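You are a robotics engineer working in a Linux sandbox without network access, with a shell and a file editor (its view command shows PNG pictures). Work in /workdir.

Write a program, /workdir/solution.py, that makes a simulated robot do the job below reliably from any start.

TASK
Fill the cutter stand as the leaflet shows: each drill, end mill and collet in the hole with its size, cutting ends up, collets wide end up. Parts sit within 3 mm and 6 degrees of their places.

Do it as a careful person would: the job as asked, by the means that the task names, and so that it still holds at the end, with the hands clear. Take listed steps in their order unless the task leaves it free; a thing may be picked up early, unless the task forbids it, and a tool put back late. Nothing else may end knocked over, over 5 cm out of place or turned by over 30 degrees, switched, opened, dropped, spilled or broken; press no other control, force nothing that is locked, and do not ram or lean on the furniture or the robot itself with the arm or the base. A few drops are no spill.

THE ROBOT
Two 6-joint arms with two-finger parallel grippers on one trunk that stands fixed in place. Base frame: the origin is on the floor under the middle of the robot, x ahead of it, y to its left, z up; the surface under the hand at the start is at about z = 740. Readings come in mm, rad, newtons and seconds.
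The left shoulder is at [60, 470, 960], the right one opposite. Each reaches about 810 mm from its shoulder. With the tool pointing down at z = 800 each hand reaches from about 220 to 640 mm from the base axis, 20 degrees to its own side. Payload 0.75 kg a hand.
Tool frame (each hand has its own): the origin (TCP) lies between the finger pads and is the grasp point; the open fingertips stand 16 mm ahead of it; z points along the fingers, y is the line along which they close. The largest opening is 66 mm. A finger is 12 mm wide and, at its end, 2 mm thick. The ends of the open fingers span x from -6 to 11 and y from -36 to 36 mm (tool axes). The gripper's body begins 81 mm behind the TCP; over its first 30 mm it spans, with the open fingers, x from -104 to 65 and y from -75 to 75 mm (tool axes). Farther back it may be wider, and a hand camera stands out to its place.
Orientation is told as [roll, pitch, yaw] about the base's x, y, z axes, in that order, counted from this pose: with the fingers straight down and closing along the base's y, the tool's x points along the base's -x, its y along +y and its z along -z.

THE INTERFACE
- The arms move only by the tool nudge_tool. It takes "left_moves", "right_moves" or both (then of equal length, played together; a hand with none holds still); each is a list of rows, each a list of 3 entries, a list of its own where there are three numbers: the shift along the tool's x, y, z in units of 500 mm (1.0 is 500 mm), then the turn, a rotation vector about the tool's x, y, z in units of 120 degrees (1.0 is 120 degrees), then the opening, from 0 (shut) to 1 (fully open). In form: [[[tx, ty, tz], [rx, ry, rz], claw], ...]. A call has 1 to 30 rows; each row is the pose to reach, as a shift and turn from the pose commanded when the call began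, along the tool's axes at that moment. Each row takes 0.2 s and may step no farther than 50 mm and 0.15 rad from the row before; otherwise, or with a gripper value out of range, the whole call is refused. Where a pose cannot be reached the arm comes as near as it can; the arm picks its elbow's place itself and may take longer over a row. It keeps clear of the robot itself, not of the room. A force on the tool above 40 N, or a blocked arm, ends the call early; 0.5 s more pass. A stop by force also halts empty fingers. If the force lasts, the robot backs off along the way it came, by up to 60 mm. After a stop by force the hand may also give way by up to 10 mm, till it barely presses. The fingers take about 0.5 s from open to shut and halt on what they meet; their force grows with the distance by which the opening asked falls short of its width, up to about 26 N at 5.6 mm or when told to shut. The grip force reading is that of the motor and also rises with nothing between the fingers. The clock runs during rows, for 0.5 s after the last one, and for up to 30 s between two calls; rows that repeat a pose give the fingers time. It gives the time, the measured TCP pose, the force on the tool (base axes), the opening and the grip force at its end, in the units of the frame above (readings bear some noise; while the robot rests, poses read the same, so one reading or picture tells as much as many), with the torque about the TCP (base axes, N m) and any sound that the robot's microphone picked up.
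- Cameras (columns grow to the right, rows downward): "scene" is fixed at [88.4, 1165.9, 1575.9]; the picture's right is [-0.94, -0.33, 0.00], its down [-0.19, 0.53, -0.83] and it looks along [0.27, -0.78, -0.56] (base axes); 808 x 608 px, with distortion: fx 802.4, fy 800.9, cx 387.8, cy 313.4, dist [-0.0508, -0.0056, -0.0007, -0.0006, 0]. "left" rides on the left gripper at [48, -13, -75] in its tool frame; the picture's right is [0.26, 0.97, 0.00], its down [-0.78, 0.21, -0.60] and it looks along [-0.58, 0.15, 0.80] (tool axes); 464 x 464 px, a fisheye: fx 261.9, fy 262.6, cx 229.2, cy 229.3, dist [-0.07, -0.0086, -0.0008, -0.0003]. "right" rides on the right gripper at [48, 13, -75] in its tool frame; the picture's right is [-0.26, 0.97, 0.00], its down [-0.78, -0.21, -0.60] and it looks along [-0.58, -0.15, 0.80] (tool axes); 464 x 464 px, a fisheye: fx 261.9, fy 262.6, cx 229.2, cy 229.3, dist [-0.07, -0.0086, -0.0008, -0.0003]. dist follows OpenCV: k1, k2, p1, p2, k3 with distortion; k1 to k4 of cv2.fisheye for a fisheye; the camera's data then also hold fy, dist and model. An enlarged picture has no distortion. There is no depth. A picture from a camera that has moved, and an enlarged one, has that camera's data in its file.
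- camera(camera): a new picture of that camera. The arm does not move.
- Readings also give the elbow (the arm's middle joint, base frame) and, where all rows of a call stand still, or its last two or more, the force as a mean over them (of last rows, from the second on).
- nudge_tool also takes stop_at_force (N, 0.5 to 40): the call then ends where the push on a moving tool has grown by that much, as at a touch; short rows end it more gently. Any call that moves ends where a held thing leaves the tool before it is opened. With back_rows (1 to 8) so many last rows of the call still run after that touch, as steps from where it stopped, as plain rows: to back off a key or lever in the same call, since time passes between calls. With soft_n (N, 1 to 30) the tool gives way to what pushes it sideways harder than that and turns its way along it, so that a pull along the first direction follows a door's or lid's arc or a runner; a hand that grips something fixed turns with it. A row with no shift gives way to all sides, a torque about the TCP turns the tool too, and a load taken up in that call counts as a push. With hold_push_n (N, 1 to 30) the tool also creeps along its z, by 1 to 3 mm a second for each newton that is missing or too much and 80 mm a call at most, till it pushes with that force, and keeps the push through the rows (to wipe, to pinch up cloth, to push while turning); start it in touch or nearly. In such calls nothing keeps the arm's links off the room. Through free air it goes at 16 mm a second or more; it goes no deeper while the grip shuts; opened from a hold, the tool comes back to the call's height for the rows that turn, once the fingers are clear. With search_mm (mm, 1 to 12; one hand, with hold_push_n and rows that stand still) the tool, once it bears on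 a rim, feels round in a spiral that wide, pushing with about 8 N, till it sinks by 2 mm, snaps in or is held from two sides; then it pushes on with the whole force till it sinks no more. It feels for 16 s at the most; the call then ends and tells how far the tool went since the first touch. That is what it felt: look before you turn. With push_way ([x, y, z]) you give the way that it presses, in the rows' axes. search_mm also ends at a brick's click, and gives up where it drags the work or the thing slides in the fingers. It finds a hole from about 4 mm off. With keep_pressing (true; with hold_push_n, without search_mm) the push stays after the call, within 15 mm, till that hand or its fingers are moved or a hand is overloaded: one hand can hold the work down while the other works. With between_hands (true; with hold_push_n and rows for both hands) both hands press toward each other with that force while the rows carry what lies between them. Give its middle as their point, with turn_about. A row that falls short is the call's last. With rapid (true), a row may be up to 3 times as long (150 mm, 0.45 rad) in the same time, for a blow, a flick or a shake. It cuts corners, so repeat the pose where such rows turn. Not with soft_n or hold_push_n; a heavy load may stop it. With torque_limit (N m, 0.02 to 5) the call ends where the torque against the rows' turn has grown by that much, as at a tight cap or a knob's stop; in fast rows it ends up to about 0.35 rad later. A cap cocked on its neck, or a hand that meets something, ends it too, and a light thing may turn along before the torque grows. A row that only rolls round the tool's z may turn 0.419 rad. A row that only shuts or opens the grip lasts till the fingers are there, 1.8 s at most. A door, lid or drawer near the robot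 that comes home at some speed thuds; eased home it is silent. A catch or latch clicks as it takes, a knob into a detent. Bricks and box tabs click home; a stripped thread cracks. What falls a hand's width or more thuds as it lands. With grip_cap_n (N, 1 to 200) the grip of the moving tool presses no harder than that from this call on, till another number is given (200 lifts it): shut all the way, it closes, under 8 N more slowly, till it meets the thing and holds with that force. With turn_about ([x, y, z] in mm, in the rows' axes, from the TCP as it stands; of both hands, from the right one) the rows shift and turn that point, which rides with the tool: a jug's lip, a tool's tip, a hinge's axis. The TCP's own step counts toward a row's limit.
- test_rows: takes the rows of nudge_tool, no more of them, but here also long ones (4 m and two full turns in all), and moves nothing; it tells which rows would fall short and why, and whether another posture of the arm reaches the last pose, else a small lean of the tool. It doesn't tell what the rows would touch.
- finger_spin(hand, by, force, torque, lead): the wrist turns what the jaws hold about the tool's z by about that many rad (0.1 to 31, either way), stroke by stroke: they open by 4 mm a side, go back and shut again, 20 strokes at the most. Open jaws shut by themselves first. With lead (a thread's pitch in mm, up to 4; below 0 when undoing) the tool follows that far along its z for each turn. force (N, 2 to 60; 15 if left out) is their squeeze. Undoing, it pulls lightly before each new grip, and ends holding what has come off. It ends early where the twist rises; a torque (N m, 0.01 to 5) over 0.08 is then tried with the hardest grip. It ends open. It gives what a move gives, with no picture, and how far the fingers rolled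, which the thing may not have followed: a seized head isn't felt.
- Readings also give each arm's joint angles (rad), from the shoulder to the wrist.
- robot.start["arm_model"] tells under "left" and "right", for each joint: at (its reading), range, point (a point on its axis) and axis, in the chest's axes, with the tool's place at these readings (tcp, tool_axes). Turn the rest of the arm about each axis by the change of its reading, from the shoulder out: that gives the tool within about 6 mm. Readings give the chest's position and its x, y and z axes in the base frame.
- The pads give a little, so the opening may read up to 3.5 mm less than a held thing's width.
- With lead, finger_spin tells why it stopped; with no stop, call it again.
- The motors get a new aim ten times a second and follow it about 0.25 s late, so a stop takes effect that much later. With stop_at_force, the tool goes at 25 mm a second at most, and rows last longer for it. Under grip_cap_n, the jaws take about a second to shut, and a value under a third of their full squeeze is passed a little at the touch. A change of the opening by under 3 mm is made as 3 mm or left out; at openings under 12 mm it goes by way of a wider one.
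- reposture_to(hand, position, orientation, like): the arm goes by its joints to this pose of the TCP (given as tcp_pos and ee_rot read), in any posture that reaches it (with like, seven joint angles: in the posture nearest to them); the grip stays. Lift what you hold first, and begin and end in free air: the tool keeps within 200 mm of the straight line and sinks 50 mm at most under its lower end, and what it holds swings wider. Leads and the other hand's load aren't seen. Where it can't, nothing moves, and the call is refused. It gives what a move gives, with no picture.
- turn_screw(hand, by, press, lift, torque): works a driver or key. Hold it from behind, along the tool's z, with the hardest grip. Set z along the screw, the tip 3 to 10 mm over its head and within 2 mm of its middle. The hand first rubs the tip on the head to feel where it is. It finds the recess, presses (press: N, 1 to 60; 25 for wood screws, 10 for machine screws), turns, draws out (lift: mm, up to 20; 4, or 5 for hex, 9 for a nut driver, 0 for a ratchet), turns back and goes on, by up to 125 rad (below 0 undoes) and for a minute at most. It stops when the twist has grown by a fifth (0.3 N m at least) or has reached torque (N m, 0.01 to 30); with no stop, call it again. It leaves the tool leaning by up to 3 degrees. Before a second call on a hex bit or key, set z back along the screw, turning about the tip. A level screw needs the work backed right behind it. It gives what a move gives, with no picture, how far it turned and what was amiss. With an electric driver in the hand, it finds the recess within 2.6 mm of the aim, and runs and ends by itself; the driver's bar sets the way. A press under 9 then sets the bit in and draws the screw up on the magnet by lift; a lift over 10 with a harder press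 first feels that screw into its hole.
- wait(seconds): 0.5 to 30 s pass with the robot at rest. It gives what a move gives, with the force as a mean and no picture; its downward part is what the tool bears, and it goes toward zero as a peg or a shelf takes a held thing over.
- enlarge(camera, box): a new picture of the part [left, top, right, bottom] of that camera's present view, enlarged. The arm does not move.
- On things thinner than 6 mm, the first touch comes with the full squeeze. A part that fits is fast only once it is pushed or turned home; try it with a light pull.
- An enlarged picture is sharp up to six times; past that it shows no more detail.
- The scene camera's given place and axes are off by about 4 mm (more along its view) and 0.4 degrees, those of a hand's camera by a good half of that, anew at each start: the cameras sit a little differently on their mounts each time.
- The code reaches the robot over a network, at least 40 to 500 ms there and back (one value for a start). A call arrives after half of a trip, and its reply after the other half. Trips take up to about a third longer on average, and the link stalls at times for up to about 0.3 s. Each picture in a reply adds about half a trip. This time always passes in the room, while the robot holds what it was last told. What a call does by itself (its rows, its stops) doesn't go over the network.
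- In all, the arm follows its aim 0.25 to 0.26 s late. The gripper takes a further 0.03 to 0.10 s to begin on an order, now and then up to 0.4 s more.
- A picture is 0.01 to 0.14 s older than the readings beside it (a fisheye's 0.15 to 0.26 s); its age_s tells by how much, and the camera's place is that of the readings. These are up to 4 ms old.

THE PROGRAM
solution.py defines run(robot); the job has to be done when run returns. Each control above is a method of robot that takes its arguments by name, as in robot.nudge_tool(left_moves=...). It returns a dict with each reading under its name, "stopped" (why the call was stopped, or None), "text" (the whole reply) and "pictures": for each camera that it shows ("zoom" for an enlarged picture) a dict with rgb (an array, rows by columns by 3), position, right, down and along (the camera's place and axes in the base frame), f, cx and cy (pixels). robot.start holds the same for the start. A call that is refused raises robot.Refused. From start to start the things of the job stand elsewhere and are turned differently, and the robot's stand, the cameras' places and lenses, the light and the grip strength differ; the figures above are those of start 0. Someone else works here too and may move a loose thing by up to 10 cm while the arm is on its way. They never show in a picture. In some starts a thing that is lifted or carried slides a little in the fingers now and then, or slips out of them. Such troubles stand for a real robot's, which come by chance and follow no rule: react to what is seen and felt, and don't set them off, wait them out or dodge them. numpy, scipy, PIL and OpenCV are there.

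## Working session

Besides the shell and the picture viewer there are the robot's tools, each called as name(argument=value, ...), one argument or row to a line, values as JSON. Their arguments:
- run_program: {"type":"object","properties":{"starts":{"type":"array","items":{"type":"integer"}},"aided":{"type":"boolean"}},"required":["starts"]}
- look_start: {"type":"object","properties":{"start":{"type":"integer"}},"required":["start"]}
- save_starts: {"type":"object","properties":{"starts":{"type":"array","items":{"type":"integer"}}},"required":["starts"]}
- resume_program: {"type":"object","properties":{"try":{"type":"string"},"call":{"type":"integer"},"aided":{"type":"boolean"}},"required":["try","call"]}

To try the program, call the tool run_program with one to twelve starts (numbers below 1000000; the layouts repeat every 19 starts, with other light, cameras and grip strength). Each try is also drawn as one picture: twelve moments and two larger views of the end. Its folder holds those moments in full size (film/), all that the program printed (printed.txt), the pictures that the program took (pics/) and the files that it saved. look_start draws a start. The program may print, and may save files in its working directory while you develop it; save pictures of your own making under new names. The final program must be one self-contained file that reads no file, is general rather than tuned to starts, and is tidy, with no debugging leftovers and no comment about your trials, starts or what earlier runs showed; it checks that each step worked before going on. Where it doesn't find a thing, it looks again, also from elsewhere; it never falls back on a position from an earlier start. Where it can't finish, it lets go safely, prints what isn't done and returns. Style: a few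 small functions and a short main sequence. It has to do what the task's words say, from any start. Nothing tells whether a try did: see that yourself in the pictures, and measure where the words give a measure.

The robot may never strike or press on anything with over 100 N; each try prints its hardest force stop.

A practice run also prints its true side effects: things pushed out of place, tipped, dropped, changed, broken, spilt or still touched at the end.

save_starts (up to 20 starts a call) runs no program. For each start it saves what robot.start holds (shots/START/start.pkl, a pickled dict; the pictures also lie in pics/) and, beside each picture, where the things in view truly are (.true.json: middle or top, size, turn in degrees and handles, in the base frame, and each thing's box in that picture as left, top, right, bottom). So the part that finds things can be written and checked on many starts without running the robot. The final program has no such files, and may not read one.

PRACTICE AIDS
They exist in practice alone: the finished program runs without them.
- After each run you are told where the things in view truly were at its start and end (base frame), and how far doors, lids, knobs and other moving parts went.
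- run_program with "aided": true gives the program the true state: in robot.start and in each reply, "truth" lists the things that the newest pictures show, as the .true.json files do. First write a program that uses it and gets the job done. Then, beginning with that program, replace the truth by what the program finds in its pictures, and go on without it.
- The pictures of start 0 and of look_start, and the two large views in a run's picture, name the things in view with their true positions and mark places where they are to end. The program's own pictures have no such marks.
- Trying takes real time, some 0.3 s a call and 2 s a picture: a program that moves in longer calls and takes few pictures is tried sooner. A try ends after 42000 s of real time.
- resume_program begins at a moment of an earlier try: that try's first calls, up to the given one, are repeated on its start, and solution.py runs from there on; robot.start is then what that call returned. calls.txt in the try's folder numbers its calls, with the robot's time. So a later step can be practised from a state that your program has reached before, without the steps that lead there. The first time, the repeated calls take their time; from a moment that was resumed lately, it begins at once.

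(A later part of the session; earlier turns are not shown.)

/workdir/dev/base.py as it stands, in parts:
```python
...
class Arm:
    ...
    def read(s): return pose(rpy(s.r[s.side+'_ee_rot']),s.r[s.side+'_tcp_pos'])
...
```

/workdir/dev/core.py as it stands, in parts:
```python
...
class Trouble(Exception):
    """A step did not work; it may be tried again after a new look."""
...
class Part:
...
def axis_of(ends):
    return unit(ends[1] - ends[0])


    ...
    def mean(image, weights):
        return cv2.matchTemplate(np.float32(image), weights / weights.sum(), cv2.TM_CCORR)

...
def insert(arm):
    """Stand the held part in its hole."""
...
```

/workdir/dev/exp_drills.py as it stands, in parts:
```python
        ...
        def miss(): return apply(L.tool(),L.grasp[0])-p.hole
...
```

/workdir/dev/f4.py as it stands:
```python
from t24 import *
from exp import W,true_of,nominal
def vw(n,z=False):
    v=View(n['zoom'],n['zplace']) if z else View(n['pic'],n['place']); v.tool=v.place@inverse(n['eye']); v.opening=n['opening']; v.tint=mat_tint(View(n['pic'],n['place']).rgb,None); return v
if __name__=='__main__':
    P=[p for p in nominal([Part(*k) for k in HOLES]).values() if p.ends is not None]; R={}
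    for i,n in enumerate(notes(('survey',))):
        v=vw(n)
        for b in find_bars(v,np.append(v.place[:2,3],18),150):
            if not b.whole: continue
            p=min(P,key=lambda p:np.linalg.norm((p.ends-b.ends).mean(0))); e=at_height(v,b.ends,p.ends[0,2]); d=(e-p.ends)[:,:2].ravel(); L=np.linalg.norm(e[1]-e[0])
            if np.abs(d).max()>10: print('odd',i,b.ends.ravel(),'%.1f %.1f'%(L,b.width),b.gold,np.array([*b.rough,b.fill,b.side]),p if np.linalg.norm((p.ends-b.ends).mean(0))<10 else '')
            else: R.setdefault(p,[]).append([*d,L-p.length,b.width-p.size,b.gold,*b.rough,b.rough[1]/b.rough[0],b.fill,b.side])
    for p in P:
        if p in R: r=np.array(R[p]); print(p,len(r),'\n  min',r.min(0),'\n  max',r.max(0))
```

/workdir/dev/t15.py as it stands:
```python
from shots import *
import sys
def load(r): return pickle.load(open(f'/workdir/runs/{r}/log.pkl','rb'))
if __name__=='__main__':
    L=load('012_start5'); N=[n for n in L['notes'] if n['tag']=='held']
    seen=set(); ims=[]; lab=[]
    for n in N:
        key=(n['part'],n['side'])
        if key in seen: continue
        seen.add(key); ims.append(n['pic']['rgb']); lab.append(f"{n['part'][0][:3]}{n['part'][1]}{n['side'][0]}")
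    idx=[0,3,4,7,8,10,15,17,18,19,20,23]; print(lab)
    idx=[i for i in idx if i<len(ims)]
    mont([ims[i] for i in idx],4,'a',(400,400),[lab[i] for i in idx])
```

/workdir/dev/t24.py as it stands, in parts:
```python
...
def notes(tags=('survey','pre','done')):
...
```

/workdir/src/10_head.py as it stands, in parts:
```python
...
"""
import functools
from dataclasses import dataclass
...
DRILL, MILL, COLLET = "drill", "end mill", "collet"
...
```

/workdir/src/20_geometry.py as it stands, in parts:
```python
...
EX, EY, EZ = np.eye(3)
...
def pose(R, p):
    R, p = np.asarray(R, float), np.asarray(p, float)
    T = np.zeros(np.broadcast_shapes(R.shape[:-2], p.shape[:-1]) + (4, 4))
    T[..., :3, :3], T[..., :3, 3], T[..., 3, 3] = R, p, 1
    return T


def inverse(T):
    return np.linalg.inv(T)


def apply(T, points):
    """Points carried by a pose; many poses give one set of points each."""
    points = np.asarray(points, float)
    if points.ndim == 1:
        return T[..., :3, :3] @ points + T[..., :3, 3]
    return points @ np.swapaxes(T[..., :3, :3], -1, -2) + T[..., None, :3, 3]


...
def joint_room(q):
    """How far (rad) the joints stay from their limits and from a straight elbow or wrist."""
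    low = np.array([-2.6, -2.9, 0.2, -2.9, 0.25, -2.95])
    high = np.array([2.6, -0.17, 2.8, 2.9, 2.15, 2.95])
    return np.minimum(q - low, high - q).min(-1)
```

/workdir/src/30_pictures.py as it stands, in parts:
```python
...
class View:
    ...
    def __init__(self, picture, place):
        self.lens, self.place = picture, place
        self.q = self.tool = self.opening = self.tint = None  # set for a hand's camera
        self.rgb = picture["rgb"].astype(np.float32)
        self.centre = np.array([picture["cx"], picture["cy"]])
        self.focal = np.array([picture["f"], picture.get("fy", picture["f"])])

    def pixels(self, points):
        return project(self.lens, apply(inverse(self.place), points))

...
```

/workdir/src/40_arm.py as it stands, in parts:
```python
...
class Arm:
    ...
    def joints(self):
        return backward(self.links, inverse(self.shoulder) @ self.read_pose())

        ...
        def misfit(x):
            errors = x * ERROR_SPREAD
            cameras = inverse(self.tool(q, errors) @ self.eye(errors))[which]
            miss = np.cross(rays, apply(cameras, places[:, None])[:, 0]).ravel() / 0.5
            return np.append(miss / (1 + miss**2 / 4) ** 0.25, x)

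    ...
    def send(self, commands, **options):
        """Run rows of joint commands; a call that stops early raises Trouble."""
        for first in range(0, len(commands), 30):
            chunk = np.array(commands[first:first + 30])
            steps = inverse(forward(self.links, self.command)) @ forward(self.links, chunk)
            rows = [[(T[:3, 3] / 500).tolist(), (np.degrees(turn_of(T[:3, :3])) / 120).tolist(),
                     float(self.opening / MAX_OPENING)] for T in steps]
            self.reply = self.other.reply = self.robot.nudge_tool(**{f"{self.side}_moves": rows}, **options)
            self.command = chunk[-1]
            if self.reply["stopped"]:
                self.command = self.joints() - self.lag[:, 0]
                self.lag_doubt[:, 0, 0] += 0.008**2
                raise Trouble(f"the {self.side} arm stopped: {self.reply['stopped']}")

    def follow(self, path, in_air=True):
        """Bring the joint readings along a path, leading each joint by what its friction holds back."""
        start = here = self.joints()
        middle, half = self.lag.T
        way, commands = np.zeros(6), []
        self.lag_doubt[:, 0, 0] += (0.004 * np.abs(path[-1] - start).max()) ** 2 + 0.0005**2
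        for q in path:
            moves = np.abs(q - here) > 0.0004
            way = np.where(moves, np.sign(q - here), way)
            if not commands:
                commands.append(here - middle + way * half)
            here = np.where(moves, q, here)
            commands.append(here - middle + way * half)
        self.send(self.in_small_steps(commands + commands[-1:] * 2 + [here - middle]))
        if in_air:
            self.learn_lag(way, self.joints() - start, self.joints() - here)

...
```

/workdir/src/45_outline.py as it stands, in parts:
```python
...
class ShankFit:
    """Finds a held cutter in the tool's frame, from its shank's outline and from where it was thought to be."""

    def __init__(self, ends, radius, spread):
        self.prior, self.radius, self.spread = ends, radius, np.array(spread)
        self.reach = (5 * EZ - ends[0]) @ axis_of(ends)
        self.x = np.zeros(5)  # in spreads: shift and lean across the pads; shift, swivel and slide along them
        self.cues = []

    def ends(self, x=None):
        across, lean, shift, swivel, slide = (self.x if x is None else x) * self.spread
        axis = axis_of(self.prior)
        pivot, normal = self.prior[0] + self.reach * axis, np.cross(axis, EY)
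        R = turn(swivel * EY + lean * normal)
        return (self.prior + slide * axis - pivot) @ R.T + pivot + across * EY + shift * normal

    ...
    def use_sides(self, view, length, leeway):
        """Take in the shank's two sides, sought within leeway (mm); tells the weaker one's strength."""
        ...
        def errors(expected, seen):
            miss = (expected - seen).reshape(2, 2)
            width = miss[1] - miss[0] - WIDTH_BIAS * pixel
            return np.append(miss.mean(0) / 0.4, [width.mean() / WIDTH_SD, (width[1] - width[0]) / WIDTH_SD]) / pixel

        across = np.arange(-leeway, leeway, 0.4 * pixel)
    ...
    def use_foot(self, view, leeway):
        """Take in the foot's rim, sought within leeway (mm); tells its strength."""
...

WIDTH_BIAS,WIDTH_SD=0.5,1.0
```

View /workdir/v/a.png

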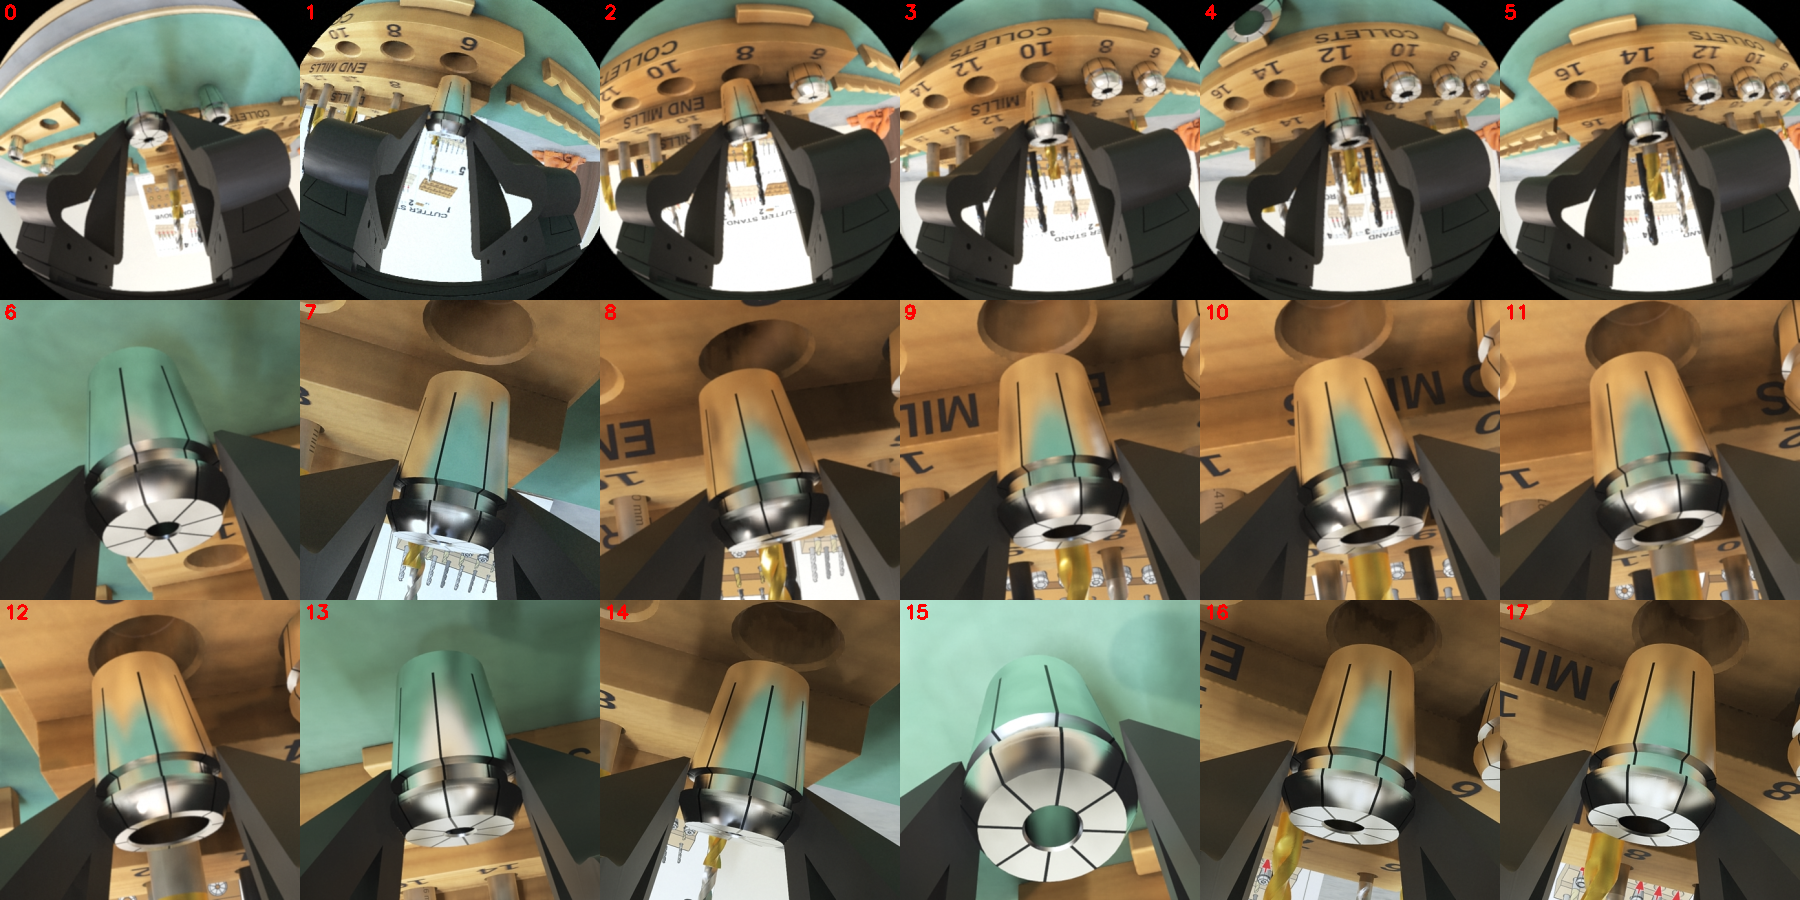

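```bash
cd /workdir; cat dev/t22.py | head -50; python3 - <<'E'
import sys; sys.path.insert(0,'dev')
from t15 import *
L=load('012_start7'); m=L['start']['arm_model']['left']; P=np.array([m['point'][i] for i in (1,3,5)]+[m['tcp']]); print(np.linalg.norm(np.diff(P,axis=0),axis=1), m['range'])
for name,kw,rep in L['calls']:
    if rep['stopped']: print(name,rep['stopped']); print(rep['text']); break
for name,kw,rep in L['calls']:
    if 'leant' in rep['text']: print(name,rep['stopped'],list(rep)); print(rep['text']); break
E
```

```text
from t19 import *
import core
def run(N,spread,use_zoom=True,draw_=False):
    rows=[]; ims={}
    for i,n in enumerate(N):
        p=Part(*n['part']); z=View(n['zoom'],n['eye']); v=View(n['pic'],n['eye']); T=n['zplace']@inverse(n['eye']); t=n['true']
        if 'sh' not in n: n['sh']=relabel(n)
        e=apply(T,n['grasp'])
        if not t or n['sh'] is None or abs(np.degrees(np.arccos(axis_of(e)[2]))-t['tilt'])>12: continue
        F=ShankFit(n['grasp'],p.radius,spread); ln=min(30,F.reach-9)
        s=F.use_sides(v,ln,4.5); f=F.use_foot(v,12); c=F.ends()
        if use_zoom: F.cues=[]; s=F.use_sides(z,ln,1.5); f=F.use_foot(z,2.5)
        e=apply(T,F.ends())-n['sh']; ax=axis_of(e); look=unit(np.cross(ax,T[:3,1]))
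        a0=axis_of(apply(T,n['grasp'])); tl=np.radians(t['tilt']); 
        # true axis: the prior's if the tilts agree, else swivelled about the pads' normal
        sw=np.radians(np.arange(-30,30,.25)); A=turn(T[:3,1],sw)@a0; bad=np.maximum(np.abs(np.degrees(np.arccos(A[:,2]))-t['tilt'])-.8,0)+.05*np.degrees(np.arccos(np.clip(A@ax,-1,1)))*(t['tilt']>1)+.02*np.abs(np.degrees(sw))
        at=A[bad.argmin()]; E=e[0]-(np.array(t['centre'])-n['S']-p.length/2*at)
        rows.append((i,p.size,p.kind==DRILL,n['side']=='left',E@T[:3,1],E@look,E@ax,np.degrees(np.cross(at,ax)@T[:3,1]),s,f,np.degrees(sw[bad.argmin()]),(apply(T,n['grasp'][0])-n['sh']-e[0]+E)@look))
        if draw_: ims[i]=draw(z,outline(z,F.ends()[0],axis_of(F.ends()),p.radius,ln))
    if draw_: pickle.dump(ims,open('/tmp/ims.pkl','wb'))
    return np.array(rows)
def rep(R):
    for nm,m in (('black',(R[:,2]==1)&(R[:,1]%2==1)),('silver',(R[:,2]==1)&(R[:,1]%2==0)),('mill<10',(R[:,2]==0)&(R[:,3]==1)&(R[:,1]<10)),('mill',(R[:,2]==0)&(R[:,3]==1)&(R[:,1]>=10)),('right',R[:,3]==0)):
        for sub,mm in (('still',np.abs(R[:,10])<1),('swiv',np.abs(R[:,10])>=1)):
            k=m&mm
            if k.sum(): print(' ',nm,sub,k.sum(),'mean',R[k,4:8].mean(0),'sd',R[k,4:8].std(0),'min s',R[k,8:10].min(0),'prior %.1f %.1f'%(R[k,11].mean(),R[k,11].std()))
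if __name__=='__main__':
    N=held_notes()
    for b,sd,sp in ((.5,1,[1.2,.015,1.3,.03,1.5]),(1,1,[1.2,.015,1.3,.03,1.5])):
        core.WIDTH_BIAS,core.WIDTH_SD=b,sd; print(b,sd,sp); R=run(N,sp,True,True); rep(R)
    print(R[np.abs(R[:,4:7]).max(1)>2.5])
[305.87968223 300.01268307 199.74551309] [[-3.05433, 3.05433], [-1.81514, 1.22173], [0.0, 0.0], [0.03491, 3.10669], [-3.05433, 3.05433], [-1.8326, 2.19911], [-3.05433, 3.05433]]
nudge_tool None ['stopped', 'text', 't', 'left_tcp_pos', 'left_ee_rot', 'left_wrist_force', 'left_wrist_torque', 'left_finger_gap', 'left_grip_force', 'left_joint angles', 'left_elbow', 'left hand out of reach, approached as far as the arm can', 'right_tcp_pos', 'right_ee_rot', 'right_wrist_force', 'right_wrist_torque', 'right_finger_gap', 'right_grip_force', 'right_joint angles', 'right_elbow', "left joints allow a turn about the tool's z of", 'the left forearm leant on something, up to 9 N', 'chest position', 'chest axes', 'truth', 'pictures']
t: 1133.8
left_tcp_pos: [388.8, 92.0, 902.3]
left_ee_rot: [-1.918, -0.388, 1.407]
left_wrist_force: [1.9, 0.8, 6.7]
left_wrist_torque: [-0.11, 0.26, 0.17]
left_finger_gap: 23.2
left_grip_force: 0.0
left_joint angles: [1.141, 0.81, 0.0, 2.005, -2.351, 1.667, -2.222]
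left_elbow: [168.1, 234.9, 1124.1]
left hand out of reach, approached as far as the arm can: row 19 (row 19: the arm would meet the robot's body; short by 15.0 mm and 0.052 rad)
right_tcp_pos: [390.0, -7.2, 890.3]
right_ee_rot: [0.016, -0.473, 1.676]
right_wrist_force: [-1.7, -1.8, 0.3]
right_wrist_torque: [0.05, -0.07, -0.04]
right_finger_gap: 8.4
right_grip_force: 33.3
right_joint angles: [0.827, 0.623, 0.0, 1.288, 0.442, 0.963, -1.058]
right_elbow: [211.0, -304.9, 1168.7]
left joints allow a turn about the tool's z of: [0.698, -5.236]
the left forearm leant on something, up to 9 N
chest position: [-0.3, 0.0, 960.2]
chest axes: [[1.0, 0.0, 0.0], [0.0, 1.0, 0.0], [0.0, 0.0, 1.0]]
```

```bash
cd /workdir; python3 - <<'E'
def sub(f,a,b,n=1):
    s=open(f).read(); assert a in s,(f,a); open(f,'w').write(s.replace(a,b) if n==0 else s.replace(a,b,n))
sub('src/20_geometry.py','''    """How far (rad) the joints stay from their limits and from a straight elbow or wrist."""
    low = np.array([-2.6, -2.9, 0.2, -2.9, 0.25, -2.95])
    high = np.array([2.6, -0.17, 2.8, 2.9, 2.15, 2.95])
    return np.minimum(q - low, high - q).min(-1)
''','''    """How far (rad) the joints stay from their limits, a straight elbow or wrist, and too low a forearm."""
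    low = np.array([-1.55, -2.9, 0.2, -2.9, 0.25, -2.95])
    high = np.array([1.55, -0.17, 2.8, 2.9, 2.15, 2.95])
    wrist_height = -300 * (np.sin(q[..., 1]) + np.sin(q[..., 1] + q[..., 2]))
    return np.minimum(np.minimum(q - low, high - q).min(-1), (wrist_height + 95) / 150)
''')
sub('src/40_arm.py','''            if self.reply["stopped"]:
                self.command = self.joints() - self.lag[:, 0]
                self.lag_doubt[:, 0, 0] += 0.008**2
                raise Trouble(f"the {self.side} arm stopped: {self.reply['stopped']}")
''','''            if self.reply["stopped"] or "out of reach" in self.reply["text"]:
                self.command = self.joints()
                self.lag_doubt[:, 0, 0] += 0.008**2
                raise Trouble(f"the {self.side} arm stopped: {self.reply['stopped'] or 'out of reach'}")
''')
sub('src/40_arm.py','''        start = here = self.joints()
''','''        start = here = self.joints()
        if joint_room(np.array(path)).min() < min(-0.12, joint_room(start) - 0.02):
            raise Trouble(f"the {self.side} arm cannot take that way")
''')
sub('src/30_pictures.py','''    def pixels(self, points):''','''    def told_in(self, frame):
        """The same view, with places told in another frame."""
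        view = copy.copy(self)
        view.place, view.tool = inverse(frame) @ self.place, inverse(frame) @ self.tool
        return view

    def pixels(self, points):''')
sub('src/10_head.py','import functools','import copy\nimport functools')
sub('src/45_outline.py','''    def __init__(self, ends, radius, spread):
        self.prior, self.radius, self.spread = ends, radius, np.array(spread)
''','''    def __init__(self, part, ends, spread):
        self.prior, self.radius, self.spread = ends, part.radius, np.array(spread)
        self.slimming = 0.3 if part.kind == DRILL else -0.9  # pixels by which its outline looks too narrow
''')
sub('src/45_outline.py','''            width = miss[1] - miss[0] - WIDTH_BIAS * pixel
            return np.append(miss.mean(0) / 0.4, [width.mean() / WIDTH_SD, (width[1] - width[0]) / WIDTH_SD]) / pixel
''','''            width = miss[1] - miss[0] - self.slimming * pixel
            return np.append(miss.mean(0) / 0.4, [width.mean(), width[1] - width[0]]) / pixel
''')
sub('src/45_outline.py','''
WIDTH_BIAS,WIDTH_SD=0.5,1.0
''','')
E
python3 dev/build.py; cd dev; cat > f5.py <<'E'
from f4 import *
N=notes(('pre','done')); R={}
for n in N:
    p=Part(*n['part'])
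    if p.kind==COLLET: continue
    v=vw(n); e=n['ends']; ax=axis_of(e)
    if n['tag']=='pre':
        F=pose(np.array([-EX,EY,-EZ]).T,e[0]+40*ax); w=v.told_in(F)
        for name,sh in (('pre',0*EY),('pre-no',17*EY)):
            f=ShankFit(p,apply(inverse(F),e+sh),[2,.02,.7,.01,2]); s=f.use_sides(w,25,5); t=f.use_foot(w,7); d=apply(F,f.ends())-e-sh
            R.setdefault((name,p.kind,p.kind==DRILL and p.size%2),[]).append([s,t,*d[0],d[1,1]])
    else:
        for name,sh in (('done',0*EY),('done-no',{DRILL:37,MILL:42}[p.kind]*EY)):
            if name=='done-no' and not (p.size in(9,8,7,12,11) if p.kind==DRILL else p.size>6): continue
            T=v.tool; w=v.told_in(T); e2=np.array([p.hole+EZ,e[1]])+sh
            f=ShankFit(p,apply(inverse(T),e2),[.8,.015,.8,.015,.1]); s=f.use_sides(w,min(40,np.linalg.norm(e2[1]-e2[0])-5),2.5); d=apply(T,f.ends())-e2
            R.setdefault((name,p.kind,p.kind==DRILL and p.size%2),[]).append([s,f.misfit(f.x)@f.misfit(f.x),*d[0],d[1,1]])
for k in sorted(R,key=str):
    r=np.array(R[k]); print(k,len(r),'s',np.percentile(r[:,0],[0,10,50,90,100]),'t',np.percentile(r[:,1],[0,10,50,90,100]),'d',r[:,2:].mean(0),r[:,2:].std(0))
E
time python3 f5.py; time python3 t13.py | tail -40
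```

```text
('done', 'drill', 0) 24 s [0.69 0.75 0.81 0.86 0.88] t [0.13 0.65 3.31 5.37 7.41] d [ 0.11 -0.18  0.   -0.27] [0.09 0.45 0.   0.61]
('done', 'drill', 1) 20 s [0.88 0.9  0.92 0.93 0.94] t [0.69 0.72 1.7  5.67 6.26] d [ 0.14 -0.1   0.   -0.12] [0.06 0.21 0.   0.19]
('done', 'end mill', False) 26 s [0.41 0.59 0.73 0.81 0.83] t [ 0.72  1.09  3.71 22.11 26.87] d [ 0.44  0.03  0.   -0.06] [0.55 0.55 0.01 0.37]
('done-no', 'drill', 0) 12 s [0.28 0.32 0.45 0.52 0.53] t [ 2.16  5.18  6.83 10.79 13.04] d [-0.01 -0.01  0.01  0.05] [0.64 1.6  0.01 1.51]
('done-no', 'drill', 1) 20 s [0.19 0.31 0.48 0.6  0.62] t [ 0.73  2.89  7.15 14.47 17.06] d [-0.    0.41  0.01  0.03] [0.55 1.24 0.01 1.32]
('done-no', 'end mill', False) 23 s [0.28 0.32 0.39 0.49 0.5 ] t [ 1.5   3.71 11.09 33.52 49.61] d [0.18 0.21 0.01 0.16] [1.88 1.24 0.01 1.07]
('pre', 'drill', 0) 26 s [0.76 0.77 0.8  0.85 0.86] t [0.79 0.82 0.86 0.88 0.89] d [-0.01  0.04 -0.   -0.38] [1.11 0.37 0.07 0.72]
('pre', 'drill', 1) 20 s [0.84 0.85 0.91 0.93 0.95] t [0.84 0.88 0.91 0.93 0.95] d [-0.18 -0.03 -0.01 -0.66] [0.86 0.51 0.07 0.49]
('pre', 'end mill', False) 30 s [0.48 0.63 0.71 0.79 0.83] t [0.7  0.76 0.81 0.85 0.86] d [ 0.43 -0.14 -0.21 -0.6 ] [1.   1.04 0.19 1.45]
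('pre-no', 'drill', 0) 26 s [0.19 0.22 0.29 0.32 0.34] t [0.25 0.26 0.36 0.42 0.45] d [ 1.   -1.97 -0.02 -2.53] [2.   3.03 0.15 2.84]
('pre-no', 'drill', 1) 20 s [0.19 0.21 0.33 0.5  0.65] t [0.25 0.28 0.36 0.45 0.48] d [-0.2   0.17 -0.03  0.72] [1.84 3.   0.17 2.41]
('pre-no', 'end mill', False) 30 s [0.19 0.22 0.26 0.31 0.41] t [0.23 0.29 0.38 0.82 0.88] d [ 1.75 -1.18  1.37 -0.66] [2.7  2.55 2.89 2.36]
0 [509. 130.] l1.1 l1.1 l1.1 l1.1 l1.1 l1.1 l1.1 | [-1.0 1.1>1.1 1.1] [-1.0 1.1>1.1 0.6] [-0.3 0.7>1.1 0.1] [-1.0 1.1>1.1 -0.1] [-1.0 1.1>1.1 -1.0] [-1.0 0.7>1.1 -1.0] | l1.1 [-1.0 1.1>0.9 -1.0] l0.9 [-1.0 1.1>0.9 0.1] r0.6 r0.9
1 [459.  30.] l1.1 l1.1 l1.1 l1.1 l1.0 l1.0 l1.1 | [-1.0 1.1>1.1 1.1] r0.8 [-1.0 1.0>1.1 1.1] [-1.0 1.1>1.1 1.0] [-1.0 1.1>1.1 0.7] [-1.0 1.0>1.1 0.4] | [-1.0 1.1>1.1 -0.1] r0.6 r0.9 r0.9 r0.9 r0.9
2 [409. 180.] l1.1 l1.1 l1.1 l1.1 l1.1 l1.1 l1.1 | [0.4 1.1>1.1 1.1] r0.4 [0.5 1.0>1.1 0.1] [-0.4 1.1>1.1 -0.1] [-1.0 1.1>1.1 -1.0] [0.4 0.9>1.1 -1.0] | l0.5 l0.9 l0.9 [-1.0 1.1>0.9 -0.0] l0.9 r0.9
3 [459.  30.] l1.1 l1.1 l1.1 l1.1 l1.0 l1.0 l1.1 | [-1.0 1.1>1.1 1.1] r0.7 [-1.0 1.0>1.1 1.1] [-1.0 1.1>1.1 1.0] [-1.0 1.1>1.1 0.7] [-1.0 1.0>1.1 0.4] | [-1.0 1.1>1.1 -0.1] r0.6 r0.9 r0.9 r0.9 r0.9
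4 [409.  80.] l1.1 l1.1 l1.1 l1.1 l1.1 l1.1 l1.1 | r0.9 r0.9 [-0.2 1.0>1.1 1.1] [-1.0 1.1>1.1 0.7] [-1.0 1.1>1.1 0.5] [-0.4 1.0>1.1 -0.1] | [-1.0 1.1>1.1 -0.1] [-1.0 1.1>0.9 0.1] [-0.2 -0.0>0.9 0.7] r0.9 r0.9 r0.9
5 [509.  80.] l1.1 l1.1 l1.1 l1.1 l1.0 l1.1 l1.1 | [-1.0 1.1>1.1 1.1] [-1.0 1.1>1.1 1.1] [-1.0 1.0>1.1 0.7] [-1.0 1.1>1.1 0.2] [-1.0 1.1>1.1 -0.1] [-1.0 0.9>1.1 -1.0] | [-1.0 1.1>1.1 -1.0] [-1.0 1.1>0.9 -0.1] l0.9 r0.7 r0.9 r0.9
6 [409. 130.] l1.1 l1.1 l1.1 l1.1 l1.1 l1.1 l1.1 | r0.5 r0.9 [-0.0 1.0>1.1 0.7] [-1.0 1.1>1.1 0.1] [-1.0 1.1>1.1 -0.1] [-0.2 1.0>1.1 -1.0] | l0.5 [-1.0 1.1>0.9 -0.1] l0.9 l0.9 r0.9 r0.9
7 [509.  30.] l1.1 l1.1 l1.1 l1.1 l0.5 l0.9 l0.8 | [-1.0 1.1>1.0 1.1] [-1.0 1.1>1.1 1.1] [-1.0 1.0>1.1 1.1] [-1.0 1.1>1.1 0.8] [-1.0 1.1>1.1 0.5] [-1.0 1.0>1.1 -0.0] | [-1.0 1.1>1.1 -0.1] [-1.0 1.1>0.9 0.2] r0.8 r0.9 r0.9 r0.9
8 [459. -20.] l1.1 l1.1 l1.1 l1.1 l0.3 l0.9 l0.7 | [-1.0 1.1>1.0 1.1] r0.7 [-1.0 1.0>1.1 1.1] [-1.0 1.1>1.1 1.1] [-1.0 1.1>1.1 1.1] [-1.0 1.0>1.1 1.0] | r0.7 r0.9 r0.9 r0.9 [-1.0 0.1>0.2 0.9] r0.9
9 [409.  30.] l1.1 l1.1 l1.1 l1.1 l1.0 l1.1 l1.1 | r0.9 r0.9 [-0.9 1.0>1.1 1.1] [-1.0 1.1>1.1 1.1] [-1.0 1.1>1.1 1.0] [-1.0 1.0>1.1 0.6] | [-1.0 1.1>1.1 0.2] r0.8 r0.9 r0.9 r0.9 r0.9
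10 [509.  30.] l1.1 l1.1 l1.1 l1.1 l0.5 l0.9 l0.8 | [-1.0 1.1>1.0 1.1] [-1.0 1.1>1.1 1.1] [-1.0 1.0>1.1 1.1] [-1.0 1.1>1.1 0.8] [-1.0 1.1>1.1 0.5] [-1.0 1.0>1.1 -0.0] | [-1.0 1.1>1.1 -0.1] [-1.0 1.1>0.9 0.2] l0.9 r0.9 r0.9 r0.9
11 [459.  80.] l1.1 l1.1 l1.1 l1.1 l1.1 l1.1 l1.1 | [-1.0 1.1>1.1 1.1] r0.5 [-0.4 1.0>1.1 1.0] [-1.0 1.1>1.1 0.5] [-1.0 1.1>1.1 0.2] [-1.0 1.0>1.1 -0.3] | [-1.0 1.1>1.1 -0.1] [-1.0 1.1>0.9 -0.1] l0.9 r0.9 r0.9 r0.9
12 [459. 130.] l1.1 l1.1 l1.1 l1.1 l1.1 l1.1 l1.1 | [-1.0 1.1>1.1 1.1] [-1.0 1.1>1.1 0.8] [-0.1 1.0>1.1 0.5] [-1.0 1.1>1.1 -0.0] [-1.0 1.1>1.1 -0.4] [-0.2 0.9>1.1 -1.0] | [-0.5 1.1>1.1 -1.0] l0.7 [-1.0 1.1>0.9 -0.2] r0.4 r0.9 r0.9
13 [459. 130.] l1.1 l1.1 l1.1 l1.1 l1.1 l1.1 l1.1 | [-1.0 1.1>1.1 1.1] [-1.0 1.1>1.1 0.8] [-0.1 1.0>1.1 0.5] [-1.0 1.1>1.1 -0.0] [-1.0 1.1>1.1 -0.4] [-0.2 0.9>1.1 -1.0] | [0.3 1.1>1.1 -1.0] l0.4 l0.9 r0.4 r0.9 r0.9
14 [559. 130.] l1.1 l1.1 l1.1 l1.0 l1.0 l1.1 l1.1 | [-1.0 1.0>1.1 1.0] [-1.0 1.1>1.1 0.3] [-1.0 0.4>1.1 -0.1] [-1.0 1.0>1.1 -1.0] [-1.0 1.1>1.1 -1.0] [-1.0 0.4>1.1 -1.0] | [-1.0 1.1>1.1 -1.0] [-0.5 1.1>0.9 -1.0] l0.9 [-1.0 1.1>0.9 -0.0] l0.7 r0.8
15 [459.  80.] l1.1 l1.1 l1.1 l1.1 l1.1 l1.1 l1.1 | [-1.0 1.1>1.1 1.1] r0.5 [-0.4 1.0>1.1 1.0] [-1.0 1.1>1.1 0.5] [-1.0 1.1>1.1 0.2] [-1.0 1.0>1.1 -0.3] | [-0.9 1.1>1.1 -0.1] [-1.0 1.1>0.9 -0.1] r0.4 r0.9 r0.9 r0.9
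16 [509.  30.] l1.1 l1.1 l1.1 l1.1 l0.5 l0.9 l0.8 | [-1.0 1.1>1.0 1.1] [-1.0 1.1>1.1 1.1] [-1.0 1.0>1.1 1.1] [-1.0 1.1>1.1 0.8] [-1.0 1.1>1.1 0.5] [-1.0 1.0>1.1 -0.1] | [-1.0 1.1>1.1 -0.1] [-1.0 1.1>0.9 0.2] r0.8 r0.9 r0.9 r0.9
17 [459. -20.] l1.1 l1.1 l1.1 l1.1 l0.3 l0.9 l0.7 | r0.6 r0.9 [-1.0 1.0>1.1 1.1] [-1.0 1.1>1.1 1.1] [-1.0 1.1>1.1 1.1] [-1.0 1.0>1.1 1.0] | r0.7 r0.9 r0.9 r0.9 r0.9 r0.9
18 [509.  80.] l1.1 l1.1 l1.1 l1.1 l1.0 l1.1 l1.1 | [-1.0 1.1>1.1 1.1] [-1.0 1.1>1.1 1.1] [-1.0 1.0>1.1 0.7] [-1.0 1.1>1.1 0.2] [-1.0 1.1>1.1 -0.1] [-1.0 0.9>1.1 -1.0] | [-1.0 1.1>1.1 -1.0] [-1.0 1.1>0.9 -0.1] l0.9 r0.7 r0.9 r0.9
real	0m4.440s
user	0m4.411s
sys	0m0.180s

real	2m37.682s
user	2m34.509s
sys	0m3.230s
```

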